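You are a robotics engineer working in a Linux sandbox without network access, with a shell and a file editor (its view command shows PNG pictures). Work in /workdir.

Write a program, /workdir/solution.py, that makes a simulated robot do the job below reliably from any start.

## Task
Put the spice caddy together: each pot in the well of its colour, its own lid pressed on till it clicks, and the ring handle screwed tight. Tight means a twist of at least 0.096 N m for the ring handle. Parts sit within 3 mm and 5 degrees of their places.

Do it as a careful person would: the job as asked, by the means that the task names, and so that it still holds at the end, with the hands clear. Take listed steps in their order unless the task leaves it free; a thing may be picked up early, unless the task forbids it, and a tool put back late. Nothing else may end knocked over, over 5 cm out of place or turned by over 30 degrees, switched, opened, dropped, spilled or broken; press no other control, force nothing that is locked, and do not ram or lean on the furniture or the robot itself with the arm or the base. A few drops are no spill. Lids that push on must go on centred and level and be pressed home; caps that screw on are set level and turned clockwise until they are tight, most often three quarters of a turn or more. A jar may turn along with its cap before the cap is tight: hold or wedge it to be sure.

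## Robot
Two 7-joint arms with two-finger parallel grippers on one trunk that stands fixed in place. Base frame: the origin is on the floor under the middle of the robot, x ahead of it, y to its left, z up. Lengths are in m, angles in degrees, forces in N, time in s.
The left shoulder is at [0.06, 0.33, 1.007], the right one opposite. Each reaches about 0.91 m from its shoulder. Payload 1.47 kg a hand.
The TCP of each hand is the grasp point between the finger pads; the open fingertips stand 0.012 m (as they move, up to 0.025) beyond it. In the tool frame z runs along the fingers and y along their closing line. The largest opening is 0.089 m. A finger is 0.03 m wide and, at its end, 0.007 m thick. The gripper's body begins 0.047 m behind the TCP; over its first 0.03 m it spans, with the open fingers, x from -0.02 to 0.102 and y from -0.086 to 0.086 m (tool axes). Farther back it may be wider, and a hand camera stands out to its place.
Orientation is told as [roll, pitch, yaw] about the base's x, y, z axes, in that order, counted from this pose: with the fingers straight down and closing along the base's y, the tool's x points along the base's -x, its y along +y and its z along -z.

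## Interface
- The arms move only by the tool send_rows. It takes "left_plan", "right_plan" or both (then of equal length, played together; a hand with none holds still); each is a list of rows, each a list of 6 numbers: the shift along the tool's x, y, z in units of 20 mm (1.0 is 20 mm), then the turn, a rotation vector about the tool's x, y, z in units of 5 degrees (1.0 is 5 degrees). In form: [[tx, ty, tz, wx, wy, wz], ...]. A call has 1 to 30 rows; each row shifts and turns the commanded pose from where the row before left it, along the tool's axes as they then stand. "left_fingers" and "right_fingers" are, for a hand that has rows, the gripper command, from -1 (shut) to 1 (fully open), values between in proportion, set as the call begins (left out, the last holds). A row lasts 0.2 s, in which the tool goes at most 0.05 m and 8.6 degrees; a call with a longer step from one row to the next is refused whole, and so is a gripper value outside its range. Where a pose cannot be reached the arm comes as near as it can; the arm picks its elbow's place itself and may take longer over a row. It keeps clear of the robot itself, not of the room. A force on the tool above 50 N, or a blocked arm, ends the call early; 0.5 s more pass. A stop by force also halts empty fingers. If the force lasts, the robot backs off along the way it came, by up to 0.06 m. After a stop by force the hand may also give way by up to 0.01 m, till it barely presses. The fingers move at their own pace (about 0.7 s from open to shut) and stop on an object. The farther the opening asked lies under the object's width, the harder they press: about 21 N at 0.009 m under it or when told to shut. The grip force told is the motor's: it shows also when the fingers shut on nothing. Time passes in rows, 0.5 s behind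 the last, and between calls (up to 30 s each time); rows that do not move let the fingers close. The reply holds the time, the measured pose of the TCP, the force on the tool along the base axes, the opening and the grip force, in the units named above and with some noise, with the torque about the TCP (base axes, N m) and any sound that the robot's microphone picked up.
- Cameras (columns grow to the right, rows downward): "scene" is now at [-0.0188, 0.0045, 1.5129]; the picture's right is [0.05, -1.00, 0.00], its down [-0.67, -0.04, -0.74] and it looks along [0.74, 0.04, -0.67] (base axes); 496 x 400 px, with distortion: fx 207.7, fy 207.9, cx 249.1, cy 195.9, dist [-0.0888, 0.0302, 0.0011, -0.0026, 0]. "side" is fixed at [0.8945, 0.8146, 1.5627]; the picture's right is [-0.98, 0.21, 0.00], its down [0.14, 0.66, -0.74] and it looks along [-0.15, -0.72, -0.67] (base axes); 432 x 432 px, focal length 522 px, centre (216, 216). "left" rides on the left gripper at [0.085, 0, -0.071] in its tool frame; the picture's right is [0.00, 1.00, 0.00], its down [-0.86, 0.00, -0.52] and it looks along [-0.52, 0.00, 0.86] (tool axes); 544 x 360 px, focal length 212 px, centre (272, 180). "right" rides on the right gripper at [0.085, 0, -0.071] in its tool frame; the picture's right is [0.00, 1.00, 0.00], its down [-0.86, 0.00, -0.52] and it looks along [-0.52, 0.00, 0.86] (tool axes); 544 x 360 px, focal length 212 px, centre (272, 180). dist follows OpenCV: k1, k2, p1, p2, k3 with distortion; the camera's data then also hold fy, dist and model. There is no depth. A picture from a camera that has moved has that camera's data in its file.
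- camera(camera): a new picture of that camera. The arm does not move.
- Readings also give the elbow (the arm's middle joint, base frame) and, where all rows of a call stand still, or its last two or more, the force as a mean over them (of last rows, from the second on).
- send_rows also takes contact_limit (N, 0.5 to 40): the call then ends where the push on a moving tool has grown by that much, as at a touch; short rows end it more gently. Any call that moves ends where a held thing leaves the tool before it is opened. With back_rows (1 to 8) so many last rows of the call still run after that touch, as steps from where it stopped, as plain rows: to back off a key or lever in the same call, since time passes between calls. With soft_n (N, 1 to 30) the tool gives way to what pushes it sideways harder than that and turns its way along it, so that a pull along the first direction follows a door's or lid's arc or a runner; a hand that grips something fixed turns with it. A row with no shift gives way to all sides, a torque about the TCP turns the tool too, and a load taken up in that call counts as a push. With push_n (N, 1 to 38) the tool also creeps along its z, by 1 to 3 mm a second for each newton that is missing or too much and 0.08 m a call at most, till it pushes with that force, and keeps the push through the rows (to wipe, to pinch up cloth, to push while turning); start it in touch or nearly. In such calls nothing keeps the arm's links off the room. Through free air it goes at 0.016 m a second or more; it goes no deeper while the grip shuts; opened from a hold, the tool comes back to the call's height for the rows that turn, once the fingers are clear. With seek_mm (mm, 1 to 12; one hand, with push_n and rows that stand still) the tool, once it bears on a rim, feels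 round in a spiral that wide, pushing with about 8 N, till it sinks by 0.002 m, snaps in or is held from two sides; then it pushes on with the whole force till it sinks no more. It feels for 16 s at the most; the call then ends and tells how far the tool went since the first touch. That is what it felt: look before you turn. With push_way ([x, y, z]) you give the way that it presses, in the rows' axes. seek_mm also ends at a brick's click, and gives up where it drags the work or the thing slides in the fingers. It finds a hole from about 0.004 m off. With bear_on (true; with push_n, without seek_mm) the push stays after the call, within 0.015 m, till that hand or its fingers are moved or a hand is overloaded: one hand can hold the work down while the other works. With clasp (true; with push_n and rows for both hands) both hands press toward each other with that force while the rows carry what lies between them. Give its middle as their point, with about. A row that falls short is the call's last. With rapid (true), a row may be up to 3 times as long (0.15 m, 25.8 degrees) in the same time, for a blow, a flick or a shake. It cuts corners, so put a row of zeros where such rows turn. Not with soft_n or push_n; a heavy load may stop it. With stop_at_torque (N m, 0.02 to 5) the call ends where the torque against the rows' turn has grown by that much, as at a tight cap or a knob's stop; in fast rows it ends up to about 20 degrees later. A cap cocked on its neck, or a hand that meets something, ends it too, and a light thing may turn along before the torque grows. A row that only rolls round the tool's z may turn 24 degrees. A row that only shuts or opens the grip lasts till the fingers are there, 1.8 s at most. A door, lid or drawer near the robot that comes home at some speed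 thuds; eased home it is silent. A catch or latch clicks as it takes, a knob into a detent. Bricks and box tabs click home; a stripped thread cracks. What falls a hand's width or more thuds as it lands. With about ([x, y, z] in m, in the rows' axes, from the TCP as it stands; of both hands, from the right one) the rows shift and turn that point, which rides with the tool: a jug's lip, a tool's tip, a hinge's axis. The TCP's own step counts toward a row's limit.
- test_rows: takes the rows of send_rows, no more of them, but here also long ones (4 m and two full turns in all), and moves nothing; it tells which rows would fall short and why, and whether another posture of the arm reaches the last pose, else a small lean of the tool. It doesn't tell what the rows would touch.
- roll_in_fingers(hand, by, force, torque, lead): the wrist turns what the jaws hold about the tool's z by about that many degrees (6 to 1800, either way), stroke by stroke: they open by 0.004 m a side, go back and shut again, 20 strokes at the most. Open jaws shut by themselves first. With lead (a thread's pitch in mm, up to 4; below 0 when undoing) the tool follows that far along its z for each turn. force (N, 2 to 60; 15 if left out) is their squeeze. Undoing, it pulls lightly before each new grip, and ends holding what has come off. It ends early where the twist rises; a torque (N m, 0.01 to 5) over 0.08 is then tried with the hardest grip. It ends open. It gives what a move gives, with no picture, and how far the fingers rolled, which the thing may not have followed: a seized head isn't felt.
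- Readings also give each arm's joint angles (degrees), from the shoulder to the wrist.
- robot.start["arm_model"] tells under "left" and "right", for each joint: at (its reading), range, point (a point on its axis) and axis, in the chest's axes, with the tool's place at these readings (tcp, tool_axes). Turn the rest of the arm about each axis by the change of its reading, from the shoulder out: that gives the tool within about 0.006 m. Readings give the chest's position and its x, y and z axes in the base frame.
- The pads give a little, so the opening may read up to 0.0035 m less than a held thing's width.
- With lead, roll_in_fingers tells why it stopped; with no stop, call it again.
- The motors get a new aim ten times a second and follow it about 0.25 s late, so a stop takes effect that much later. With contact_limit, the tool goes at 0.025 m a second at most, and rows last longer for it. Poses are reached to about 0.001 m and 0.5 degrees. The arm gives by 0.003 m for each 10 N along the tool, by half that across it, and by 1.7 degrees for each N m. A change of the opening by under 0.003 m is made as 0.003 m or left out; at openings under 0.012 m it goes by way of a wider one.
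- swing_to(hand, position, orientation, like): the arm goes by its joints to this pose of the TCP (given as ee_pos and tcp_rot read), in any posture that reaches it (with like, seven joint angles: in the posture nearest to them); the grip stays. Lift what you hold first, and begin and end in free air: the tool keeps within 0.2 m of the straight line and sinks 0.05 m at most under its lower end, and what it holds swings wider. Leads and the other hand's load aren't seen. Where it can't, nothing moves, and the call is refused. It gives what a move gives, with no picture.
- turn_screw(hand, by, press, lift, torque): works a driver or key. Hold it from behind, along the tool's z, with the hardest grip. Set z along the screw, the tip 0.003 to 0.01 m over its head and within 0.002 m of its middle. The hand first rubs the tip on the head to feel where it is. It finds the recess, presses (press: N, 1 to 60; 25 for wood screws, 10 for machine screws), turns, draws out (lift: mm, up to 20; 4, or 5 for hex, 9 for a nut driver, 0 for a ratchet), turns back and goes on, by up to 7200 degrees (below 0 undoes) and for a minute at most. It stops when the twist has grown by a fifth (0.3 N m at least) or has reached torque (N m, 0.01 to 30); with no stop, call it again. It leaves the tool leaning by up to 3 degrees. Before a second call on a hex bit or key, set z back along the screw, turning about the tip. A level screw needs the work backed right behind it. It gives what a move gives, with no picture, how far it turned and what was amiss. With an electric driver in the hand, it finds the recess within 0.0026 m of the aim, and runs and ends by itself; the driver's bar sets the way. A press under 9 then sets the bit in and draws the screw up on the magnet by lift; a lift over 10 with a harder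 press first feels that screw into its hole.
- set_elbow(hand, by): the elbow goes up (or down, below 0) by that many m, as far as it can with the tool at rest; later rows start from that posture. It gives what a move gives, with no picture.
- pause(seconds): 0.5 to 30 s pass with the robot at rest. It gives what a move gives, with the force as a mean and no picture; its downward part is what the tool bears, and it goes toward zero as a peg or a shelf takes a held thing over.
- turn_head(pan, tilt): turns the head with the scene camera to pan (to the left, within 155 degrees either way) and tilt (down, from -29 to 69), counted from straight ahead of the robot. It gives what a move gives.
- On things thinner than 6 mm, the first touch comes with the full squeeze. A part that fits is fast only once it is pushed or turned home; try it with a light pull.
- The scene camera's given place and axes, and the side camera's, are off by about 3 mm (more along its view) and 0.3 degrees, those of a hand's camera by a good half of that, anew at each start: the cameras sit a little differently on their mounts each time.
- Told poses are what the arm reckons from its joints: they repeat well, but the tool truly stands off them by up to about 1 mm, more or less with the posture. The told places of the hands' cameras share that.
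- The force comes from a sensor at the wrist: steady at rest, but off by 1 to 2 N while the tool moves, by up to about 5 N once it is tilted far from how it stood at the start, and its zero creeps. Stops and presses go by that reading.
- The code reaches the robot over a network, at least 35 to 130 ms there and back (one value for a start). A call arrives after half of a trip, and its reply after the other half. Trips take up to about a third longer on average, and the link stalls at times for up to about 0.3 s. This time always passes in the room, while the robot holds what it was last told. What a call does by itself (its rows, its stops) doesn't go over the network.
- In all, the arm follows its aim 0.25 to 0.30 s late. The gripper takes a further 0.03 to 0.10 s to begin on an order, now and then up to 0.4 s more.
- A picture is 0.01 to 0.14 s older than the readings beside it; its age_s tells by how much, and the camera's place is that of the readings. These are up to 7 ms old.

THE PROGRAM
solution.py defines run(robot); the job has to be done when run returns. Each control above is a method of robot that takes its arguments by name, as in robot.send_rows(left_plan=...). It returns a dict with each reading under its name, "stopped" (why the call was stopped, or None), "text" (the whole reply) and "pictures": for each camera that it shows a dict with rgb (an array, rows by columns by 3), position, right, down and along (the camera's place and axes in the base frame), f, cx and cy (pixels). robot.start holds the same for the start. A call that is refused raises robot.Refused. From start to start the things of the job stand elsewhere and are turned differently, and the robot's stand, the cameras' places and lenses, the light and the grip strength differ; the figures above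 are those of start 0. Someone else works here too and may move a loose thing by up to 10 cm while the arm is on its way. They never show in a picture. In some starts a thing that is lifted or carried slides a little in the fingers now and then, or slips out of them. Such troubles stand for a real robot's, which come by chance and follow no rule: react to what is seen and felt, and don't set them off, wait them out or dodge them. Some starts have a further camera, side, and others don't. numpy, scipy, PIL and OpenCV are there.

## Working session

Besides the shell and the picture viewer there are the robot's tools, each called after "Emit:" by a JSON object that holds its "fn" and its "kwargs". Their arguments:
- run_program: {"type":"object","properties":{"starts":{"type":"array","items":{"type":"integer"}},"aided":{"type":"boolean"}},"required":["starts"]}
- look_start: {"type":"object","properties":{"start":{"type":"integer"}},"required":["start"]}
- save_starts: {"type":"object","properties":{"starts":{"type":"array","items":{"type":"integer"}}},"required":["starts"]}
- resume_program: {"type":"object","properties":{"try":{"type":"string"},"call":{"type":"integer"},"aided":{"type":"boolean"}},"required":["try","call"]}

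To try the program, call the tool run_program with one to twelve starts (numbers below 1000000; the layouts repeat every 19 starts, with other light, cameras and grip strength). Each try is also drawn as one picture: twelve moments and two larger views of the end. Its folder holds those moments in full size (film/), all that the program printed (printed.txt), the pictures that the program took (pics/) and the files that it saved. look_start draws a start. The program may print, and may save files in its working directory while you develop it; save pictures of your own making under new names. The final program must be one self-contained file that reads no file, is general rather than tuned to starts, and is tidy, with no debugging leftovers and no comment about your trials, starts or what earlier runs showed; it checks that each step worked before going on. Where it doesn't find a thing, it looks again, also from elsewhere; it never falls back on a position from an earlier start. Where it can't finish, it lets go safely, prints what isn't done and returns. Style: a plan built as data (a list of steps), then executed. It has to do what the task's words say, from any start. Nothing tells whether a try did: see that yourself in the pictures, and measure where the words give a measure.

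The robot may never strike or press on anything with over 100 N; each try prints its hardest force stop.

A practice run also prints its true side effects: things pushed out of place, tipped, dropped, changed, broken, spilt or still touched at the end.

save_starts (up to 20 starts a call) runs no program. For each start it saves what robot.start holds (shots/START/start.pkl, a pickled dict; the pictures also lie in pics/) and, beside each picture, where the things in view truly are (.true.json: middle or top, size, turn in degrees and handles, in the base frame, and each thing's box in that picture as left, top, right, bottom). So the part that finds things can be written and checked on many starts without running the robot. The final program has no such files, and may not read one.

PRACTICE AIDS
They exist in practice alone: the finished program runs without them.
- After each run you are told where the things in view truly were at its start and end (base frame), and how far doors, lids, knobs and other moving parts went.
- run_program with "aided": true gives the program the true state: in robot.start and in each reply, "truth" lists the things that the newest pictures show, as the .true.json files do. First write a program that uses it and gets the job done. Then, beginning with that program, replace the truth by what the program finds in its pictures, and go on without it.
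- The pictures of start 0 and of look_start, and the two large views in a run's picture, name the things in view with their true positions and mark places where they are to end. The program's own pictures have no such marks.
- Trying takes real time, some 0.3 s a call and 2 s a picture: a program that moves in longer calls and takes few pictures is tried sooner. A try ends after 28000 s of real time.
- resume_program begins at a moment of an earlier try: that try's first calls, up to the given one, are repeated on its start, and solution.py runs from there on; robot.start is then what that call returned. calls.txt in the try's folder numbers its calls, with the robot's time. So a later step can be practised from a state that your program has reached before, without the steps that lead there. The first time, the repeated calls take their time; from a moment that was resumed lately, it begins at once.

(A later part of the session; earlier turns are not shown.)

```bash
cd /workdir && sed -n 1,330p src/d_job.py
```

```text
# ---------------------------------------------------------------- grips

HOVER = 0.055
STROKE = 90
RING_WIDTHS = (0.007, 0.039)                    # between its faces and across its rim
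OPENINGS = {"pot": 0.061, "lid": 0.04, "handle": 0.058}    # for letting go
RING_TILTS = (20, 26, 32, 38)
TIGHT = 0.15                                    # N m: the least twist that passes, with a margin
YAWS = range(0, 360, 15)
LEANS = {"pot": (0, -17, 17), "lid": (0, -17, 17, -34, 34), "handle": (0,)}    # from which a part comes to stand

# Where a fallen part can be pinched: height on its axis, depth between the pads, width, headings, greatest tilt.
PINCHES = {"pot": [(0.027, 0.010, 0.05, YAWS, 170)],
           "lid": [(0.031, 0.005, 0.016, YAWS, 34), (0.0065, 0.008, 0.052, YAWS, 170)],
           "handle": [(RING_MIDDLE, 0.009, RING_WIDTHS[0], (0, 180), 119),
                      (RING_MIDDLE, 0.006, RING_WIDTHS[1], (90, 270), 119)]}


class Grip(NamedTuple):
    pose: Pose                                  # of the tool, in the thing's frame
    width: float                                # what the fingers close on
    opening: float                              # on the way in and out
    cost: float


def corner_grip(corner, R, width):
    """The tool pose that puts the pads' low corner at a point."""
    return Pose(corner - R @ [-0.015, 0, fingertip(width)], R)


def pinch(height, depth, width, heading, tilt):
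    """The tool pose whose pads reach so deep past a point of a thing's axis."""
    R = tool_axes(heading, tilt)
    return Pose(UP * height - R[:, 2] * (fingertip(width) - depth), R)


def ring_grip(heading, tilt, width):
    return pinch(RING_MIDDLE, 0.009, width, heading, tilt)


def shaft_grip(handle, height, heading, tilt, roll):
    """Grips a lying handle at a height of its shaft, the fingertips just clear of the table."""
    width, point = 2 * np.interp(height, *OUTLINE["handle"].T[::-1]), handle.pose.place(UP * height)
    R = turn(handle.pose.R[:, 2], roll) @ tool_axes(heading, tilt)
    slope = np.tan(np.radians(max(tilt, 1)))
    behind = (min(0.007 / slope, 0.03 * np.cos(np.radians(tilt))) - 0.007 * slope) / 2
    pose = corner_grip(point - way(heading) * behind, R, width)
    tips = pose.place([(x, y, fingertip(width)) for x in (-0.015, 0.015) for y in (-0.024, 0.024)])
    across = np.cross(R[:, 1], way(heading))
    pose = pose.shifted(across / across[2] * (point[2] - 0.007 - tips[:, 2].min()))
    return Grip(handle.pose.inverse() @ pose, width, width + 0.018, abs(roll) / 3 + abs(tilt - 25) / 30)


def standing_grips(kind):
    """The grips for a part that stands on the table."""
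    if kind == "handle":
        return [Grip(ring_grip(heading, tilt, RING_WIDTHS[0]), RING_WIDTHS[0], 0.036, (tilt - 20) / 6)
                for heading, tilt in product((0, 180), RING_TILTS)]
    width, opening, behind, height = {"pot": (0.05, 0.064, 0.003, 0.015), "lid": (0.016, 0.04, 0.007, 0.0195)}[kind]
    return [Grip(corner_grip(UP * height - way(heading) * behind, tool_axes(heading, tilt), width), width, opening,
                 (tilt - 31) / 6) for heading, tilt in product(YAWS, (31, 38, 45))]


def grips_for(thing):
    if thing.stands and thing.rests:
        return standing_grips(thing.kind)
    grips = []
    for height, depth, width, headings, most in PINCHES[thing.kind]:
        for heading, tilt in product(headings, range(-most, most + 1, 17)):
            pose = pinch(height, depth, width, heading, tilt)
            _, rise, down = thing.pose.R[2] @ pose.R
            if abs(rise) < 0.6 and down < -0.5:
                grips.append(Grip(pose, width, width + 0.016, 4 * abs(rise) + 2 * (1 + down)))
    if thing.kind == "handle":
        holds = [(0.032, tilt) for tilt in (0, 12, 25, 35, 45, 56)] + ([] if thing.rests else [(0.05, 0), (0.05, 20)])
        shaft = [shaft_grip(thing, height, bearing(thing.pose.R[:, 2]) + end, tilt, roll)
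                 for (height, tilt), end, roll in product(holds, (0, 180), range(-15, 16, 5))]
        grips = [grip for grip in shaft if abs(grip.pose.R[2, 2]) < 0.8] + ([] if thing.rests else grips)
    return grips


def releases(thing, grip, leans):
    """The poses, with their leans, in which this grip can put a thing on the table over the origin.

    The thing leans about the fingers' closing line, toward +x.
    """
    tilt = np.degrees(np.arctan2(grip.pose.R[2, 0], -grip.pose.R[2, 2]))
    turns = [(turn(grip.pose.R[:, 1], lean), lean) for lean in leans if -40 < wrap(tilt + lean) < 58]
    return [(thing.around(UP, turn(UP, -bearing(R[:, 2])) @ R).grounded().pose, lean) for R, lean in turns]


class Move(NamedTuple):
    cost: float
    arm: Arm
    grip: Grip
    goal: Pose                                  # of the thing


# ---------------------------------------------------------------- the job

VIEWPOINTS = [(0.61, 0.12), (0.61, 0.32), (0.72, 0.2)]      # for the left camera; the right one's lie opposite
SEARCH_PLACES = np.array([(0.7, 0.0, TABLE), (0.7, 0.3, TABLE), (0.7, -0.3, TABLE)])


class Job:
    def __init__(self, robot):
        readings = dict(robot.start)
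        self.arms = [Arm(robot, side, readings) for side in ("left", "right")]
        self.things = {}                        # the plate, the handle and the loose parts by name, as last seen
        self.mounted = set()
        self.tried = []                         # where the part in work was reached for: its middle and the tool's pose
        self.room = Room()

    # ---- finding things

    def look_from(self, arm, x, y, height):
        """A picture from above a point of the table, or from as near to that as the arm reaches."""
        R = tool_axes(0, 28)
        pose = Pose([x, y, TABLE + height] - R @ CAMERA, R)
        while arm.slack(pose) < 0.01:
            pose = pose.shifted(-0.01 * way(arm.radial(pose.p)))
        self.travel(arm, pose, WIDE)
        return arm.look()

    def survey(self, arm, x, y):
        """Looks down on the table from high above and notes what is there."""
        view = self.look_from(arm, x, y * arm.sign, 0.40)
        seen = find_things(view, self.things, self.mounted)
        for thing in seen.values():
            self.note(thing)
        self.room.note(view, self.present())
        return seen

    def note(self, thing):
        """Remembers a thing. A handle on the stud goes along with the plate."""
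        if thing.kind == "plate" and "handle" in self.mounted:
            handle = self.things["handle"]
            self.note(handle.at(thing.pose @ self.things["plate"].pose.inverse() @ handle.pose))
        self.things[thing.name] = thing

    def find(self, name):
        """Looks for a thing from high above, first near where it was; then closely, unless it is plain to see."""
        last = self.things[name].middle if name in self.things else [0.61, 0.0]
        viewpoints = [(arm, x, y) for arm in self.arms for x, y in VIEWPOINTS]
        for arm, x, y in sorted(viewpoints, key=lambda v: abs(apart(last[:2], [v[1], v[2] * v[0].sign]) - 0.14) + v[1]):
            thing = self.survey(arm, x, y).get(name)
            if thing:
                if name == "plate" or self.lies_free(thing) and self.tries_at(thing) != 2:
                    return thing
                break
        if name == "plate" or "plate" not in self.things:
            raise Setback("the plate is nowhere to be seen")
        return self.search_for(name)

    def search_for(self, name):
        """Looks closely for a part that lies in an odd way, from three sides, at one place after another."""
        colour, _, kind = name.rpartition(" ")
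        finds = []
        for place in [self.things.get(name, self.things["plate"]).middle, *SEARCH_PLACES]:
            arm, (x, y) = self.arms[int(place[1] < 0)], np.clip(place[:2], (0.6, -0.24), (0.76, 0.24))
            views = [self.look_from(arm, x + dx, y + dy, 0.26) for dx, dy in ((-0.12, 0), (-0.02, 0.13), (-0.02, -0.13))]
            for thing, match in search(views, Thing(kind, colour, None), self.present(but=name), place):
                if match > LEAST_MATCH or apart(thing.middle, self.things["plate"].middle) < 0.13:
                    finds.append((thing, match - 0.04 * self.tries_at(thing)))
            if any(match > 0.28 for _, match in finds):
                break
        if not finds:
            raise Setback(f"the {name} is nowhere to be seen")
        thing = best_first(finds)[0][0]
        self.note(thing.settled() if thing.rests_within(0.005, 12) and self.lies_free(thing) else thing)
        return self.things[name]

    def tries_at(self, thing):
        return sum(apart(middle, thing.middle) < 0.012 for middle, _ in self.tried)

    def lies_free(self, thing):
        return clearance(thing.surface(), self.bulks(but=thing.name)) > 0.003

    def sight_plate(self, view, held=()):
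        others = [thing for thing in self.things.values() if thing.kind != "plate"]
        plate = refit_plate(view, self.things["plate"], self.mounted, [*others, *held])
        self.note(plate or find_plate(view, self.mounted) or self.things["plate"])
        if not plate:
            raise Setback("the plate is not where it was")
        return plate

    def present(self, but=""):
        """Everything that is known to be on the table."""
        parts = assembly(self.things["plate"], self.mounted)[1:] if "plate" in self.things else []
        return [thing for thing in [*self.things.values(), *parts] if thing.name != but]

    def bulks(self, but=""):
        return np.vstack([np.zeros((0, 4))] + [thing.bulk() for thing in self.present(but)])

    # ---- choosing how to move a thing

    @staticmethod
    def effort(arm, pose, opening, bulks):
        """How awkward a tool pose is: infinite where it is out of reach or in something's way."""
        slack = min(arm.slack(pose), arm.slack(pose.raised(HOVER)))
        if slack < 0.006:
            return np.inf
        hand, twist = hand_points(opening), abs(arm.lean_and_heading(pose)[2] - arm.radial(pose.p))
        points, lowest = pose.place(hand), TABLE + np.where(hand[:, 2] > -0.04, 0.001, 0.009)
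        clear = clearance(points, bulks)
        if twist > 140 or clear < -0.002 or np.any(points[:, 2] < lowest):
            return np.inf
        return twist / 60 + max(0.0, 0.025 - slack) / 0.008 + max(0.0, 0.01 - clear) / 0.002

    def starts(self, thing, grips, bulks):
        """The ways to take hold of a thing, easiest first, as (cost, arm, grip). What has been tried comes later."""
        starts = []
        for arm, grip in product(self.arms, grips):
            pose = thing.pose @ grip.pose
            again = sum(apart(pose.p, tried.p) < 0.02 and np.trace(pose.R.T @ tried.R) > 2.8 for _, tried in self.tried)
            starts.append((grip.cost + again + self.effort(arm, pose, grip.opening, bulks), arm, grip))
        return sorted(starts, key=lambda start: start[0])

    def choose(self, thing, goals):
        """The easiest way to take a thing to one of the goals; goals(arm, grip) gives (pose, cost) pairs."""
        bulks, best = self.bulks(but=thing.name), None
        for cost, arm, grip in self.starts(thing, grips_for(thing), bulks):
            if cost >= (best.cost - 0.5 if best else np.inf):
                break
            for goal, extra in goals(arm, grip):
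                if cost + extra < (best.cost if best else np.inf):
                    total = cost + extra + self.effort(arm, goal @ grip.pose, grip.opening, bulks)
                    if total < (best.cost if best else np.inf):
                        best = Move(total, arm, grip, goal)
        return best

    def move_to_seat(self, thing):
        seat = seat_of(self.things["plate"], thing.kind, thing.colour)

        def goals(arm, grip):
            if thing.kind != "handle":
                return [(upright(seat, yaw), 0.0) for yaw in YAWS]
            first = upright(seat, arm.radial(seat) + STROKE / 2 - bearing(grip.pose.R[:, 0]))
            last = first.turned(turn(UP, -STROKE), seat)
            return [(first, self.effort(arm, last @ grip.pose, grip.opening, []))]

        return self.choose(thing, goals) if thing.stands and thing.rests else None

    def move_to_spot(self, thing, spots, leans, onward):
        """The easiest move to one of the spots, counting onward(x, y, yaw), the cost of going on from there."""
        places = [(upright([x, y, 0], yaw), cost + onward(x, y, yaw)) for ((x, y, _), cost), yaw in product(spots, YAWS)]
        places = [(place, cost) for place, cost in places if cost < np.inf]
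        return self.choose(thing, lambda arm, grip: [(place @ pose, cost + abs(lean) / 17)
                                                     for pose, lean in releases(thing, grip, leans) for place, cost in places])

    def move_to_stopover(self, thing):
        """A move that stands a thing on a bare spot or, where that is hard, lays it so that it can be stood up next."""
        bulks = self.bulks(but=thing.name)
        spots, slope = self.room.spots(bulks, thing.middle), ON_ITS_SIDE[thing.kind][1]
        laid = thing.around(UP, lying(UP, 0, slope).R).grounded()
        righting = [grip for grip in grips_for(laid.settled()) if grip.cost < 2 and releases(thing, grip, LEANS[thing.kind])]

        @cache
        def from_standing(x, y, yaw):
            if yaw and thing.kind != "handle":
                return from_standing(x, y, 0)
            move = self.move_to_seat(thing.at(upright([x, y, TABLE], yaw)))
            return move.cost if move else np.inf

        def from_lying(x, y, yaw):
            there = thing.at(upright([x, y, 0], yaw) @ laid.pose)
            return 1 + self.starts(there, righting, bulks)[0][0] if self.lies_free(there) else np.inf

        moves = [self.move_to_spot(thing, spots, LEANS[thing.kind], from_standing)]
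        if not moves[0] or moves[0].cost > 11 and not thing.stands:
            moves.append(self.move_to_spot(thing, spots, (90 + slope, -90 - slope), from_lying))
        return min(filter(None, moves), key=lambda move: move.cost, default=None)

    # ---- moving things

    def travel(self, arm, goal, opening=None):
        """Takes the hand to a pose, over whatever is in the way, with the other hand parked."""
        for other in self.arms:
            if other is not arm and apart(other.aim.p, other.parking.p) > 0.01:
                self.park(other)
        if arm.contortion > 110 and not arm.load:
            arm.unfold()
        self.pass_over(arm, goal, opening)

    def park(self, arm):
        if arm.contortion < 110:
            self.pass_over(arm, arm.parking)
        if arm.contortion > 35:
            arm.unfold()

    def pass_over(self, arm, goal, opening=None):
        points = hand_points(max(arm.opening, opening or 0.0))
        if arm.load:
            points = np.vstack([points, arm.load.surface()])
        bulks = np.vstack([self.bulks(), [0, 0, 9, TABLE + 0.005]])
        for level in np.arange(min(arm.aim.p[2], goal.p[2]), TABLE + 0.35, 0.01):
            ends = [pose.raised(max(0.0, level - pose.p[2])) for pose in (arm.aim, goal)]
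            if all(clearance(pose.place(points), bulks) > 0.01 for pose in arm.between(*ends, step=0.015)):
                break
        else:
            ends = []
        arm.glide([*ends, goal], step=0.03 if arm.load else 0.045, opening=opening)

    def sight(self, arm, thing, reach):
        """Looks at a thing from close by."""
        view, others = arm.look(), self.present(but=thing.name)
        seen = refine(view, thing, others, reach)
        if not seen or thing.colour and colour_of(view, seen, others) not in ("", thing.colour):
            raise Setback(f"the {thing.name} is not where it was")
        self.note(seen)
        return seen

    def pick(self, thing, move):
        arm, grip = move.arm, move.grip
        pose = thing.pose @ grip.pose
        out = UP - pose.R[2, 1] * pose.R[:, 1]
        self.tried.append((thing.middle, pose))
        self.travel(arm, pose.shifted(out * HOVER), WIDE)
        thing = self.sight(arm, thing, 0.01)
        pose = thing.pose @ grip.pose
        arm.glide([pose.shifted(out * (HOVER - 0.01))], opening=grip.opening)
        if not arm.lower(pose, 8, still=1):
            raise Setback(f"the fingers met something on the way to the {thing.name}")
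        thing = self.sight(arm, thing, 0.003)
        arm.fingers(0)
        if abs(arm.opening - grip.width) > 0.004:
            raise Setback(f"the fingers did not get the {thing.name}")
        held = arm.pose.inverse() @ thing.pose
        arm.load, arm.load_width = thing.at(held.shifted([0, -held.place(grip.pose.p)[1], 0])), arm.opening
        arm.taken_from = self.things.pop(thing.name)
```

```bash
cd /workdir && sed -n 331,640p src/d_job.py
```

```text
        arm.glide([pose.raised(0.03)], step=0.015)

    def let_go(self, arm):
        """Opens the fingers and draws them up, clear of the thing."""
        thing, arm.load = arm.held, None
        self.note(thing)
        arm.fingers(max(OPENINGS[thing.kind], arm.opening + 0.012))
        arm.rise(0.1 if thing.kind == "handle" else 0.07)

    def set_down(self, arm, goal):
        """Puts the held thing on the table in about the given pose."""
        pose = goal @ arm.load.pose.inverse()
        self.travel(arm, pose.raised(0.015))
        if not arm.lower(pose.raised(-0.0015), 6, step=0.003) and arm.pose.p[2] > pose.p[2] + 0.009:
            raise Setback(f"something is in the way of the {arm.load.name}")
        self.let_go(arm)

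    def sight_seat(self, move):
        """Sights the seat and the held thing in one picture. Returns the seat."""
        arm, kind, colour = move.arm, move.arm.load.kind, move.arm.load.colour
        pose = move.goal @ arm.load.pose.inverse()
        lift, back = {"pot": (0.051, 0.05), "lid": (0.025, 0.05), "handle": (0.075, 0.095)}[kind]
        self.travel(arm, pose.shifted(UP * lift - way(bearing(pose.R[:, 0])) * back))
        view = arm.look()
        if not arm.holds:
            raise Setback(f"the {arm.load.name} has slipped out")
        arm.load = in_hand(view, arm.load)
        plate = self.sight_plate(view, [arm.held])
        if kind != "lid":
            return seat_of(plate, kind, colour)
        pot = refine(view, Thing("pot", colour, upright(well_of(plate, colour))), [*self.present(), arm.held], 0.003)
        if not pot:
            self.mounted.remove(f"{colour} pot")
            raise Setback(f"the {colour} pot is not in its well")
        return pot.pose.place(UP * LID_SEAT)

    def insert(self, move):
        """Lowers the held thing into its seat, and feels for the seat if it comes to rest on the edge.

        Returns the tool's push while the thing still hung free.
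        """
        arm, seat = move.arm, self.sight_seat(move)
        pose = Pose(seat, move.goal.R) @ arm.load.pose.inverse()
        self.travel(arm, pose.raised(0.016))
        arm.rest()
        free = arm.push

        def height():
            return arm.held.pose.p[2] - seat[2]

        arm.lower(pose.raised(-0.002), 8, step=0.003, still=3)
        if not arm.bear(free + 3.5) or height() < -0.003:
            raise Setback(f"the {arm.load.name} found no seat")
        if height() > 0.0026 and arm.load.kind != "handle":
            arm.load = in_hand(arm.look(), arm.load)
        if height() > 0.009:
            raise Setback(f"something is in the way of the {arm.load.name}")
        if height() > 0.0026:
            arm.send([STILL] * 5, push_n=8, seek_mm=4, push_way=(-arm.aim.R[2]).tolist())
            arm.aim = arm.pose
            arm.bear(free + 3.5)
        if height() > 0.004:
            raise Setback(f"the {arm.load.name} did not go in")
        return free

    def rake_out(self, thing):
        """Drags a part that no grip can get at away from the plate, with the shut fingertips on top of it."""
        out, points = way(bearing(thing.middle - self.things["plate"].middle)), thing.surface()
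        top = thing.pose.inverse().place(points[np.argmax(points @ (UP + out / 2))])
        attitudes = [thing.pose.R.T @ tool_axes(heading, tilt) for heading, tilt in product(YAWS, (0, 15, 30))]
        touches = [Grip(Pose(top - R[:, 2] * fingertip(0), R), 0.0, 0.0, 0.0) for R in attitudes]
        cost, arm, touch = self.starts(thing, touches, self.bulks(but=thing.name))[0]
        if cost == np.inf:
            raise Setback(f"there is no way to get at the {thing.name}")
        pose = thing.pose @ touch.pose
        self.tried.append((thing.middle, pose))
        self.travel(arm, pose.raised(0.02), 0.0)
        arm.lower(pose.raised(-0.004), 3, step=0.003)
        arm.move([arm.aim.shifted(out * 0.05)], step=0.005, push_n=3, push_way=(-arm.aim.R[2]).tolist())
        arm.aim = arm.pose
        arm.rise(0.08)

    def take(self, name):
        """Picks a part up so that it can go to its seat, by way of stopovers if need be. Returns the move."""
        if "plate" not in self.things:
            self.find("plate")
        thing = self.find(name)
        for _ in range(5):
            move = self.move_to_seat(thing)
            if move:
                self.pick(thing, move)
                return move
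            move = self.move_to_stopover(thing)
            if move:
                self.pick(thing, move)
                self.set_down(move.arm, move.goal)
            else:
                self.rake_out(thing)
            at_rest = move and thing.at(move.goal).rests_within(0.002, 3)
            thing = self.things[name].settled() if at_rest else self.find(name)
        raise Setback(f"there is no way to take the {name} to its place")

    def mount(self, name):
        self.mounted.add(name)
        self.tried.clear()
        if name != "handle":
            del self.things[name]

    # ---- the steps of the plan; each raises a Setback unless it finds its work done

    def get_ready(self):
        for arm in self.arms:
            arm.unfold()
        for arm in reversed(self.arms):
            self.survey(arm, *VIEWPOINTS[0])

    def seat_pot(self, name):
        move = self.take(name)
        self.insert(move)
        self.let_go(move.arm)
        move.arm.fingers(WIDE)
        view = move.arm.look()
        well = well_of(self.sight_plate(view), self.things[name].colour)
        pot = refine(view, self.things[name].at(upright(well)), self.present(), 0.006)
        if not pot or apart(pot.pose.p, well) > 0.003:
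            raise Setback(f"the {name} does not sit in its well")
        self.mount(name)

    def close_lid(self, name):
        move = self.take(name)
        arm = move.arm
        arm.sounds = ""
        self.insert(move)
        for force in (18, 24, 30):
            if "snap" not in arm.sounds:
                arm.lower(arm.aim.raised(-0.035), force, step=0.002)
        if "snap" not in arm.sounds:
            raise Setback(f"the {name} did not click")
        self.let_go(arm)
        self.mount(name)

    def start_handle(self, name):
        move = self.take(name)
        arm = move.arm
        free = self.insert(move)
        seat = seat_of(self.things["plate"], "handle", "")
        arm.move([arm.aim.turned(turn(UP, -angle), seat) for angle in range(5, STROKE + 1, 5)], still=3)
        if not arm.bear(free - 2.8):
            raise Setback("the thread has not taken")
        arm.bear(free + 1)
        self.let_go(arm)
        self.note(self.things[name].at(upright(seat, bearing(self.things[name].pose.R[:, 0]))))
        self.mount(name)

    def screw_handle(self):
        """Turns the ring down in quarter turns, held by its faces and across its rim by turns, then tightens it."""
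        axis = self.find("plate").pose.p

        def effort(arm, tilt, headings):
            poses = [upright(axis) @ ring_grip(heading, tilt, RING_WIDTHS[0]) for heading in headings]
            return tilt / 6 + sum(self.effort(arm, pose, OPENINGS["handle"], []) for pose in poses)

        arm, tilt = min(product(self.arms, RING_TILTS), key=lambda pair: effort(*pair, pair[0].radial(axis) + np.r_[-50, 55]))
        radial, snug = arm.radial(axis), False
        for stroke in range(26):
            ring = bearing(self.things["handle"].pose.R[:, 0])
            quarters, by_faces = int((radial + 60 - ring) // 90), 2 * round((radial + 10 - ring) / 180)
            if snug and effort(arm, tilt, ring + 90 * by_faces - np.r_[0, 15]) < np.inf:
                quarters = by_faces
            width = RING_WIDTHS[quarters % 2]
            grip = ring_grip(90 * quarters, tilt, width)
            if stroke:
                arm.glide([self.things["handle"].pose @ grip])
            else:
                self.reach_for_ring(arm, grip)
            arm.rest()
            idle = arm.twist(self.things["handle"].pose.p)
            arm.fingers(0)
            if abs(arm.opening - width) > 0.004:
                raise Setback("the fingers did not get the ring")
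            twist = self.tighten(arm, idle) if snug else 0.0
            snug = not snug and not self.turn_ring(arm, ring + 90 * quarters - radial + STROKE / 2, stop_at_torque=0.1)
            arm.fingers(OPENINGS["handle"])
            if twist > TIGHT:
                return
        raise Setback("the handle does not get tight")

    def reach_for_ring(self, arm, grip):
        self.travel(arm, (self.things["handle"].pose @ grip).raised(HOVER), WIDE)
        self.sight_plate(arm.look())
        pose = self.things["handle"].pose @ grip
        arm.glide([pose.raised(HOVER - 0.01)], opening=OPENINGS["handle"])
        if not arm.lower(pose, 8):
            raise Setback("the fingers met something on the way to the ring")

    def turn_ring(self, arm, angle, **options):
        """Turns the held ring clockwise. Returns False where a limit given in the options ended the turn."""
        def screwed(pose, by):
            return pose.turned(turn(UP, -by), handle.pose.p).raised(-PITCH * by / 360)

        handle, heading = self.things["handle"], bearing(arm.pose.R[:, 0])
        shares = np.linspace(0, 1, int(angle / 5) + 2)[1:]
        whole = arm.move([screwed(arm.aim, angle * share) for share in shares], **options)
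        self.note(handle.at(screwed(handle.pose, wrap(heading - bearing(arm.pose.R[:, 0])))))
        return whole

    def tighten(self, arm, idle):
        """Edges the held ring on against the growing twist. Returns the highest twist that it bore."""
        twists = [0.0]
        while len(twists) < 14 and twists[-1] < 1.7 * TIGHT:
            self.turn_ring(arm, 1.2, still=3)
            twists.append(arm.twist(self.things["handle"].pose.p) - idle)
        return max(twists)

    def stand_clear(self):
        if not self.recover():
            raise Setback("a hand cannot let go")
        for arm in self.arms:
            self.park(arm)

    # ---- after a setback

    def put_back(self, arm, attempt):
        """Puts the load where it came from or, at later attempts, on another bare spot."""
        with suppress(OutOfReach):
            arm.lower(arm.aim.raised(0.02), 8)
        thing, bulks = arm.taken_from.grounded(), self.bulks()
        goals = [thing.pose] + [thing.pose.shifted(at_height(spot - thing.middle, 0))
                                for spot, _ in self.room.spots(bulks, thing.middle)]
        goals = [goal for goal in goals if self.lies_free(thing.at(goal))
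                 and self.effort(arm, goal @ arm.load.pose.inverse(), OPENINGS[thing.kind], bulks) < np.inf]
        self.set_down(arm, goals[attempt % len(goals)] if goals else arm.taken_from.pose)

    def free_hand(self, arm, attempt):
        if arm.load:
            arm.rest()
        if arm.holds and attempt < 4:
            self.put_back(arm, attempt)
        elif arm.holds:
            with suppress(OutOfReach):
                arm.lower(arm.held.grounded().pose @ arm.load.pose.inverse(), 6)
            self.let_go(arm)
        elif arm.load:
            self.note(arm.held.settled())
            arm.load = None
        elif arm.reading("finger_force") > 2 and arm.opening > 0.002:
            arm.fingers(arm.opening + 0.012)
        arm.rise(min(0.08, TABLE + 0.22 - arm.aim.p[2]))

    def recover(self):
        """Puts down what a hand still holds and draws the hands up. Returns whether both are free."""
        for arm in self.arms:
            for attempt in range(7):
                try:
                    self.free_hand(arm, attempt)
                    break
                except Setback as setback:
                    print(f"freeing the {arm.side} hand: {setback}")
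        return not any(arm.load for arm in self.arms)


# ---------------------------------------------------------------- the plan

ATTEMPTS = 7


class Step(NamedTuple):
    what: str
    action: object
    parts: tuple = ()                           # what the step mounts


PLAN = [
    Step("get ready and look over the table", Job.get_ready),
    *(Step(f"put the {colour} pot in its well", Job.seat_pot, (f"{colour} pot",)) for colour in COLOURS),
    *(Step(f"press the {colour} lid on", Job.close_lid, (f"{colour} lid",)) for colour in COLOURS),
    Step("set the ring handle on the stud", Job.start_handle, ("handle",)),
    Step("screw the ring handle tight", Job.screw_handle),
    Step("draw the hands back", Job.stand_clear),
]


def carry_out(job, steps):
    """Does the steps in their order, going back to any whose part has come off again. Returns those left undone."""
    left, setbacks = list(steps), Counter()
    while left and setbacks[left[0]] < ATTEMPTS:
        step = left[0]
        try:
            step.action(job, *step.parts)
            left.remove(step)
        except Setback as setback:
            print(f"{step.what}: {setback}")
            setbacks[step] += 1
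            if not job.recover():
                break
            left = [each for each in steps if each in left or not job.mounted.issuperset(each.parts)]
    return left


def run(robot):
    job = Job(robot)
    left = carry_out(job, PLAN[:-1]) + carry_out(job, PLAN[-1:])
    print("Not done: " + "; ".join(step.what for step in left) if left else "The spice caddy is together.")
```

```bash
cd /workdir && cat src/b_vision.py
```

```text
# ---------------------------------------------------------------- pictures

ZOOM = 2                                        # pictures are enlarged by this before edges are taken
PAINTS = {"red": (1.0, -1.0, 0.0), "green": (-1.0, 1.15, -0.15), "blue": (-0.3, -0.65, 0.95)}     # weights of log RGB

# The circles (radius, height) along which each kind of thing shows an edge.
CIRCLES = {kind: np.array(circles) / 1000 for kind, circles in {
    "plate": [(84, 10), (80.4, 10), (78, 4), (12, 8)],
    "well": [(16, 4), (19.2, 9), (21.7, 9)],
    "pot": [(25.5, 40), (22.5, 40), (22.9, 9.5), (25, 36), (25, 13), (18, 0)],
    "lid": [(26.2, 7), (23.5, 8), (8, 33), (22, 0), (19.5, 0)],
    "handle": [(11.5, 3.5)],
}.items()}


def lattice(*spans):
    """All combinations of the values from -reach to reach, given (reach, step) for each coordinate."""
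    values = [np.arange(-round(reach / step), round(reach / step) + 1) * step for reach, step in spans]
    return np.stack(np.meshgrid(*values, indexing="ij"), axis=-1).reshape(-1, len(spans))


WORK_AREA = [0.7, 0.0, TABLE] + lattice((0.2, 0.01), (0.55, 0.01), (0, 1))


def circle(radius, height, count):
    """Points of a level circle and its directions there."""
    angles = np.linspace(0, 2 * np.pi, count, endpoint=False)
    x, y = np.cos(angles), np.sin(angles)
    return np.c_[radius * x, radius * y, np.full(count, height)], np.c_[-y, x, 0 * x]


def contour(r, z, dr, dz, eye):
    """Where a surface of revolution turns away from the eye, given points of its outline and their directions."""
    cosine = (r * dz + dr * (eye[2] - z)) / (dz * np.hypot(*eye[:2]) + 1e-9)
    r, z, dr, dz, cosine = (np.tile(values[abs(cosine) < 0.9], 2) for values in (r, z, dr, dz, cosine))
    angles = np.arctan2(eye[1], eye[0]) + np.arccos(cosine) * np.repeat([-1, 1], len(r) // 2)
    x, y = np.cos(angles), np.sin(angles)
    return np.c_[r * x, r * y, z], np.c_[dr * x, dr * y, dz]


def ring_contour(eye):
    """The contour of the handle's ring: along the tube, and round it where it is seen end on."""
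    eye = (eye - UP * RING_MIDDLE)[[0, 2, 1]]
    core, along = circle(RING_RADIUS, 0, 36)
    out = np.cross(along, eye - core)
    sideways = np.linalg.norm(out, axis=1) > 0.4 * np.linalg.norm(eye)
    out *= RING_TUBE / np.linalg.norm(out, axis=1, keepdims=True)
    lines = [((core + side * out)[sideways], along[sideways]) for side in (-1, 1)]
    if abs(eye[2]) < 0.3 * np.linalg.norm(eye):
        tube, round_tube = (values[:, :2].T for values in circle(RING_TUBE, 0, 48))
        outer = tube[0] > RING_TUBE / 2
        lines.append(contour(RING_RADIUS + tube[0, outer], tube[1, outer], *round_tube[:, outer], eye))
    return [(points[:, [0, 2, 1]] + UP * RING_MIDDLE, along[:, [0, 2, 1]]) for points, along in lines]


def edges_of(thing, eye):
    """Points and directions of a thing's edges, in the base frame."""
    lines = [circle(r, z, 24 + int(r * 900)) for r, z in CIRCLES[thing.kind]]
    if thing.kind == "plate":
        rings = [circle(r, z, 30) for r, z in CIRCLES["well"]]
        lines += [(points + WELL_CIRCLE * way(90 * k), along) for k in range(4) for points, along in rings]
    else:
        eye = thing.pose.inverse().place(eye)
        radii, heights = OUTLINE[thing.kind].T
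        z = np.arange(0.001, heights[-1], 0.002)
        r = np.interp(z, heights, radii)
        lines.append(contour(r, z, np.interp(z + 2e-4, heights, radii) - r, np.full(len(z), 2e-4), eye))
        lines += ring_contour(eye) if thing.kind == "handle" else []
    points, along = map(np.vstack, zip(*lines))
    return thing.pose.place(points), along @ thing.pose.R.T


def patches_of(thing):
    """Points on a thing's painted surfaces, by colour."""
    if thing.kind == "plate":
        disc = np.vstack([circle(r, 0, 12)[0] for r in (0.005, 0.011)])
        return {colour: well_of(thing, colour) + disc for colour in COLOURS}
    rings = {"pot": [(0.025, 0.016), (0.025, 0.022), (0.025, 0.028)], "lid": [(0.020, 0.013), (0.015, 0.0163)]}
    return {thing.colour: thing.pose.place(np.vstack([circle(r, z, 36)[0] for r, z in rings[thing.kind]]))}


def within(points, kind, margin):
    """Which points, given in its own frame, lie in a thing that is grown by the margin."""
    outline = np.array([(0.084, 0), (0.084, 0.0035)]) if kind == "plate" else OUTLINE[kind]
    x, y, z = np.moveaxis(points, -1, 0)
    aside = np.hypot(x, y)
    inside = aside < np.interp(z, outline[:, 1], outline[:, 0], left=-1, right=-1) + margin
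    if kind == "pot" and margin < 0:
        inside &= (aside > 0.023) | (z < 0.009)
    if kind == "handle":
        inside |= np.hypot(np.hypot(x, z - RING_MIDDLE) - RING_RADIUS, y) < RING_TUBE + margin
    return inside


def behind(points, eye, thing, margin):
    """Which points a thing, grown by the margin, hides from the eye."""
    local = thing.pose.inverse()
    points, eye = local.place(points), local.place(eye)
    rays = (eye - points) / np.linalg.norm(eye - points, axis=1, keepdims=True)
    samples = points[:, None] + rays[:, None] * np.arange(0.002, 0.11, 0.003)[:, None]
    return within(samples, thing.kind, margin).any(axis=1)


class View:
    """A hand camera's picture, prepared for matching edges and reading colours."""

    def __init__(self, picture, tool, opening, shift):
        self.tool = tool
        self.eye = np.array(picture["position"]) + tool.R @ shift
        self.axes = np.array([picture["right"], picture["down"], picture["along"]])
        self.focal, self.centre = ZOOM * picture["f"], ZOOM * np.array([picture["cx"], picture["cy"]])
        self.rgb = cv2.resize(np.float32(picture["rgb"]), None, fx=ZOOM, fy=ZOOM, interpolation=cv2.INTER_CUBIC)
        self.rgb = cv2.GaussianBlur(self.rgb.clip(0, 255), (0, 0), 0.7 * ZOOM)
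        self.free = self.past_hand(opening)

        # An edge is a complex number: its strength among its neighbours, at twice the angle of its normal.
        levels = np.log(self.rgb + 25)
        levels = 3 * levels - 2 * levels.mean(axis=2, keepdims=True)
        slope = (cv2.Sobel(levels, -1, 1, 0) + 1j * cv2.Sobel(levels, -1, 0, 1)) * (ZOOM / 8)
        self.contrast = np.mean(abs(slope) ** 2, axis=2, dtype=np.float32)
        strongest = cv2.dilate(self.contrast, cv2.getStructuringElement(cv2.MORPH_ELLIPSE, (3 * ZOOM + 1,) * 2))
        self.all_edges = np.complex64(np.mean(slope ** 2, axis=2) / (strongest + 0.025 ** 2))
        self.edges = self.all_edges * self.free

        table = WORK_AREA[self.read(self.free, WORK_AREA)]
        self.table_colour = np.median(self.read(self.rgb, table), axis=0) if len(table) else np.full(3, 128.0)

    def past_hand(self, opening):
        """The part of the picture that the hand itself leaves free."""
        free = np.ones(self.rgb.shape[:2], np.uint8)
        half, tip = opening / 2, fingertip(opening)
        pad = [(half - 0.0005, tip + 0.001), (half + 0.009, tip + 0.001), (half + 0.014, tip - 0.03), (half - 0.0005, tip - 0.03)]
        link = [(half + 0.003, tip - 0.025), (half + 0.02, tip - 0.025), (0.07, -0.04), (0.012, -0.04)]
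        for side, part in product((-1, 1), (pad, link)):
            corners = self.project(self.tool.place([(x, side * y, z) for x in (-0.0155, 0.013) for y, z in part]))
            cv2.fillConvexPoly(free, cv2.convexHull(np.int32(corners)), 0)
        free[int(self.project(self.tool.place([0.026, 0, -0.047]))[1]):] = 0
        free[[0, -1]] = free[:, [0, -1]] = 0
        return free.astype(bool)

    def project(self, points):
        local = (points - self.eye) @ self.axes.T
        return self.focal * local[..., :2] / np.maximum(local[..., 2:], 1e-3) + self.centre

    def pixels(self, points):
        """The rows and columns at which points show, kept within the picture."""
        columns, rows = np.moveaxis(self.project(points).astype(int), -1, 0)
        return rows.clip(0, self.free.shape[0] - 1), columns.clip(0, self.free.shape[1] - 1)

    def read(self, image, points):
        return image[self.pixels(points)]

    def shows(self, points, thing, others):
        """Which points of a thing are in sight."""
        seen = self.read(self.free, points) & ~behind(points, self.eye, thing, -0.0005)
        for other in others:
            if other.name != thing.name:
                seen &= ~behind(points, self.eye, other, 0.001)
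        return seen

    def tint(self, points):
        """The colour of the darker half of the points, as log RGB against the table's."""
        colours = self.read(self.rgb, points)
        darker = colours[np.argsort(colours.sum(axis=1))[:len(colours) // 2 + 1]]
        return np.log((darker.mean(axis=0) + 1) / self.table_colour)

    def bare(self, points):
        """Which points look like bare table."""
        tints = np.log((self.read(self.rgb, points) + 1) / self.table_colour)
        return (np.ptp(tints, axis=1) < 0.22) & (self.read(self.contrast, points) < 0.05 ** 2)

    def normals(self, points, along):
        """What an edge through these points reads, at full strength, conjugated."""
        tangent = (self.project(points + 1e-4 * along) - self.project(points)) @ [1, -1j]
        return np.complex64(-tangent ** 2 / (abs(tangent) ** 2 + 1e-12))

    def match(self, points, along, shifts, edges=None):
        """How well the picture bears out these edges, at each of the shifts: about 0 to 1."""
        found = self.read(self.edges if edges is None else edges, np.float32(points + shifts[:, None]))
        return (found @ self.normals(points, along)).real / max(len(points), 1)

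    def sweep(self, points, along, middle, middles, edges):
        """A quick match for many places near one another, which takes the edges to look alike at all of them."""
        points, along, stride = points[::2], along[::2], [1, edges.shape[1]]
        pattern = np.int32((self.project(points) - self.project(middle)).round() @ stride)
        found = edges.take(np.int32(self.project(middles).round() @ stride)[:, None] + pattern, mode="clip")
        return (found @ self.normals(points, along)).real / (len(points) + 10)


def fit(view, things, others=(), reach=0.008, rise=0.0, spin=0.0):
    """Shifts things together, and turns them about the upright, to where their edges match the picture best.

    Returns the first of them and the match.
    """
    pixel = np.linalg.norm(things[0].middle - view.eye) * ZOOM / view.focal
    step, angle = pixel, np.degrees(pixel / 0.05)
    for _ in range(3):
        lines = []
        for thing in things:
            points, along = edges_of(thing, view.eye)
            seen = view.shows(points, thing, [*things, *others])
            lines.append((points[seen], along[seen]))
        points, along = map(np.vstack, zip(*lines))
        if len(points) < 25:
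            return things[0], 0.0
        shifts, middle = lattice((reach, step), (reach, step), (rise, 2 * step)), things[0].middle
        turns = [turn(UP, yaw) for yaw in lattice((spin, angle))[:, 0]]
        scores = np.array([view.match(middle + (points - middle) @ R.T, along @ R.T, shifts) for R in turns])
        best = np.unravel_index(scores.argmax(), scores.shape)
        things = [thing.at(thing.pose.turned(turns[best[0]], middle).shifted(shifts[best[1]])) for thing in things]
        reach, rise, spin = step, min(rise, 2 * step), min(spin, angle)
        step, angle = step / 3, angle / 3
    return things[0], scores.max()


def finger_edges(opening):
    """Points and directions of the wide open fingers' edges, in the tool frame."""
    y, z = opening / 2, 0.01058
    segments = np.array([
        [(-0.012, y, z), (0.011, y, z)], [(-0.01453, y, z - 0.028), (-0.01453, y, z - 0.004)],
        [(0.01134, y + 0.003, z + 0.00383), (0.01134, y + 0.006, z + 0.00383)],
        [(0.01134, y + 0.00999, z - 0.002), (0.01134, y + 0.00999, z - 0.012)],
        [(0.01134, y + 0.01099, z - 0.017), (0.01134, y + 0.01099, z - 0.027)]])
    segments = np.vstack([segments, segments * [1, -1, 1]])
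    along = np.repeat(segments[:, 1] - segments[:, 0], 12, axis=0)
    return np.linspace(segments[:, 0], segments[:, 1], 12, axis=1).reshape(-1, 3), along


def camera_error(view, opening):
    """How far the camera sits from where it is taken to be, in the tool frame, going by the fingers."""
    points, along = finger_edges(opening)
    points, along, shift = view.tool.place(points), along @ view.tool.R.T, np.zeros(3)
    for reach, step in ((0.005, 0.0005), (0.0006, 0.0001)):
        shifts = shift + lattice(*[(reach, step)] * 3)
        shift = shifts[view.match(points, along, shifts, view.all_edges).argmax()]
    return -shift @ view.tool.R


# ---------------------------------------------------------------- finding things in pictures

LEAST_MATCH = 0.32


def best_first(finds):
    return sorted(finds, key=lambda find: -find[1])


def seat_of(plate, kind, colour):
    """Where the underside of a part belongs."""
    if kind == "handle":
        return plate.pose.place(UP * THREAD_START)
    return well_of(plate, colour) + UP * (LID_SEAT if kind == "lid" else 0.0)


def assembly(plate, mounted):
    """The plate and what is mounted on it, given by name."""
    parts = [Thing(kind, colour, None) for kind, colour in product(("pot", "lid"), COLOURS)]
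    return [plate] + [part.at(upright(seat_of(plate, part.kind, part.colour))) for part in parts if part.name in mounted]


def paint_in_sight(view, thing, others):
    """The tints of a thing's painted surfaces, by colour, as far as the picture shows them well."""
    tints = {}
    for colour, points in patches_of(thing).items():
        if thing.kind == "pot":
            local, sight = thing.pose.inverse().place(points), (view.eye - points) @ thing.pose.R
            facing = np.sum(local[:, :2] * sight[:, :2], axis=1) / 0.025 / np.linalg.norm(sight, axis=1)
            points = points[facing > 0.38]
        points = points[view.shows(points, thing, others)]
        if len(points) >= 12:
            tints[colour] = view.tint(points)
    return tints


def colour_of(view, thing, others):
    """The colour of a pot or lid, or nothing where the picture leaves it open."""
    tint = paint_in_sight(view, thing, others).get(thing.colour)
    if tint is None:
        return ""
    colour = max(PAINTS, key=lambda paint: tint @ PAINTS[paint])
    if tint @ PAINTS[colour] > 0.2:
        return colour
    return "white" if np.ptp(tint) < 0.2 and tint.mean() > (-0.4 if thing.kind == "pot" else 0.05) else ""


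def paint_borne_out(view, things, others=()):
    """How strongly the picture shows the things' colours where they should be."""
    return sum(tint @ PAINTS[colour] for thing in things
               for colour, tint in paint_in_sight(view, thing, [*things, *others]).items() if colour in PAINTS)


def round_places(view, circles, count):
    """The places on the table where level circles (radius, height) match best."""
    foot = at_height(view.eye, TABLE)
    points, along = map(np.vstack, zip(*[circle(r, z, 32) for r, z in circles]))
    shifts = lattice((0.3, 0.002), (0.5, 0.002), (0, 1))
    busy = cv2.dilate(view.contrast * view.free, np.ones((9, 9))) > 0.04 ** 2
    shifts = shifts[sum(view.read(busy, foot + shifts + point).astype(int) for point in points[:32:4]) >= 4]
    scores, places = view.match(foot + points, along, shifts), []
    while len(places) < count and len(scores) and scores.max() > 0.15:
        places.append(foot + shifts[scores.argmax()])
        scores[apart(foot + shifts, places[-1]) < 0.55 * circles[0][0]] = 0
    return places


def turned_by_colour(view, plate, mounted, others=()):
    """The plate, turned by as many quarter turns as its colours ask for, and how clearly they do."""
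    plates = [plate.at(plate.pose.turned(turn(UP, yaw), plate.pose.p)) for yaw in (0, 90, 180, 270)]
    paint = [paint_borne_out(view, assembly(plate, mounted), others) for plate in plates]
    return plates[np.argmax(paint)], np.diff(np.sort(paint))[-1]


def refit_plate(view, plate, mounted, others=()):
    """Finds the plate again near where it was."""
    plate, match = fit(view, assembly(plate, mounted), others, reach=0.01, spin=6)
    turned, clearly = turned_by_colour(view, plate, mounted, others)
    return plate if match > LEAST_MATCH and (clearly < 0.3 or np.allclose(turned.pose.R, plate.pose.R)) else None


def find_plate(view, mounted):
    """Finds the plate by its rim, and the way it is turned by its wells and their colours."""
    for place in round_places(view, CIRCLES["plate"][:2], 8):
        fits = [fit(view, assembly(Thing("plate", "", upright(place, yaw)), mounted), reach=0.004, spin=45)
                for yaw in (0, 90, 180, 270)]
        plate, match = best_first(fits)[0]
        plate, clearly = turned_by_colour(view, plate, mounted)
        if match > LEAST_MATCH and clearly > 0.3:
            return refit_plate(view, plate, mounted)
    return None


def lying_handle(view, ring):
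    """The handle that lies with its ring at this place: its shaft is brighter and yellower than the table."""
    def brassy(handle):
        tint = view.tint(handle.pose.place(np.outer(np.linspace(0.004, 0.06, 15), UP)))
        return tint[0] + tint[1] - 1.5 * tint[2]

    return max((Thing("handle", "", lying(ring - way(yaw) * RING_MIDDLE, yaw, 0)).settled() for yaw in range(0, 360, 3)),
               key=brassy)


def stands_out(view, thing, others):
    """Whether a thing is in full view with bare table round it, unlike a pattern on something else."""
    discs = thing.bulk()
    around = np.vstack([circle(r + 0.012, TABLE, 24)[0] + [x, y, 0] for x, y, r, _ in discs])
    around = around[np.min(apart(around[:, None, :2], discs[:, :2]) - discs[:, 2], axis=1) > 0.011]
    around = around[view.shows(around, thing, others)]
    in_view = view.read(view.free, edges_of(thing, view.eye)[0]).mean()
    return in_view > 0.8 and len(around) > 5 and view.bare(around).mean() > 0.4


def find_things(view, known, mounted):
    """The plate and the loose parts that rest on the table in their usual way."""
    plate = "plate" in known and refit_plate(view, known["plate"], mounted) or find_plate(view, mounted)
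    fixed, found, loose = assembly(plate, mounted) if plate else [], [], []
    for kind in ("pot", "lid"):
        if not all(f"{colour} {kind}" in mounted for colour in COLOURS):
            found += [fit(view, [Thing(kind, "", upright(place))], fixed, reach=0.004)
                      for place in round_places(view, CIRCLES[kind][:2], 16)]
    if "handle" not in mounted:
        rims = [(RING_RADIUS + side * RING_TUBE, RING_TUBE) for side in (1, -1)]
        found += [fit(view, [lying_handle(view, place)], fixed, reach=0.003, spin=3)
                  for place in round_places(view, rims, 8)]
    for thing, match in best_first(found):
        if (match > LEAST_MATCH and not any(overlap(thing, other) for other in fixed + loose)
                and stands_out(view, thing, fixed + loose)):
            loose.append(thing)
    things = {"plate": plate} if plate else {}
    for index, thing in enumerate(loose):
        if thing.kind != "handle":
            before = [old.colour for old in known.values() if old.kind == thing.kind and apart(old.middle, thing.middle) < 0.01]
            thing = thing._replace(colour=colour_of(view, thing._replace(colour="?"), fixed + loose[:index] + loose[index + 1:]) or "".join(before[:1]))
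        if thing.name not in (*mounted, "pot", "lid"):
            things.setdefault(thing.name, thing)
    return things


def overlap(a, b, by=0.005):
    """Whether two things would reach so far into one another."""
    return any(within(one.pose.inverse().place(other.surface(by)), one.kind, -1e-4).any()
               for one, other in ((a, b), (b, a)) if other.kind != "plate")


def refine(view, thing, others, reach=0.01):
    """Finds a thing again near where it was."""
    thing, match = fit(view, [thing], others, reach=reach, spin=9 if thing.kind == "handle" else 0)
    return thing if match > LEAST_MATCH * (0.75 if thing.kind == "handle" or not thing.stands else 1) else None


def in_hand(view, load):
    """The held thing as the picture shows it, with its pose in the tool frame.

    Of a handle that hangs by its ring only the flange shows, which tells its place but not its height.
    """
    seen, match = fit(view, [load.at(view.tool @ load.pose)], reach=0.003, rise=0.0 if load.kind == "handle" else 0.008)
    return seen.at(view.tool.inverse() @ seen.pose) if match > 0.25 else load


class Room:
    """What is known of the table: where parts have stood, and where something else is."""

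    def __init__(self):
        self.cluttered = np.ones(len(WORK_AREA), bool)
        self.places = []

    def note(self, view, things):
        self.places += [thing.middle[:2] for thing in things]
        seen = view.read(view.free, WORK_AREA)
        self.cluttered[seen] = ~view.bare(WORK_AREA[seen])
        for thing in things:
            self.cluttered[behind(WORK_AREA + UP * 0.001, view.eye, thing, 0.012)] = False

    def spots(self, bulks, near):
        """Bare places to put a thing down, among those where parts have stood, each with a cost."""
        hull, spots = cv2.convexHull(np.float32(self.places)), []
        for spot in [0.7, 0.0, TABLE] + lattice((0.2, 0.025), (0.55, 0.025), (0, 1)):
            inside = cv2.pointPolygonTest(hull, tuple(spot[:2]), True)
            clear, clutter = clearance(spot[None], bulks), apart(WORK_AREA[self.cluttered], spot)
            if inside > 0 and clear > 0.04 and np.sum(clutter < 0.04) < 4:
                cramped = max(0.0, 0.03 - inside) + max(0.0, 0.07 - clear)
                spots.append((spot, apart(spot, near) / 0.2 + np.sum(clutter < 0.11) / 40 + cramped / 0.02))
        return sorted(spots, key=lambda spot: spot[1])[:30]
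```

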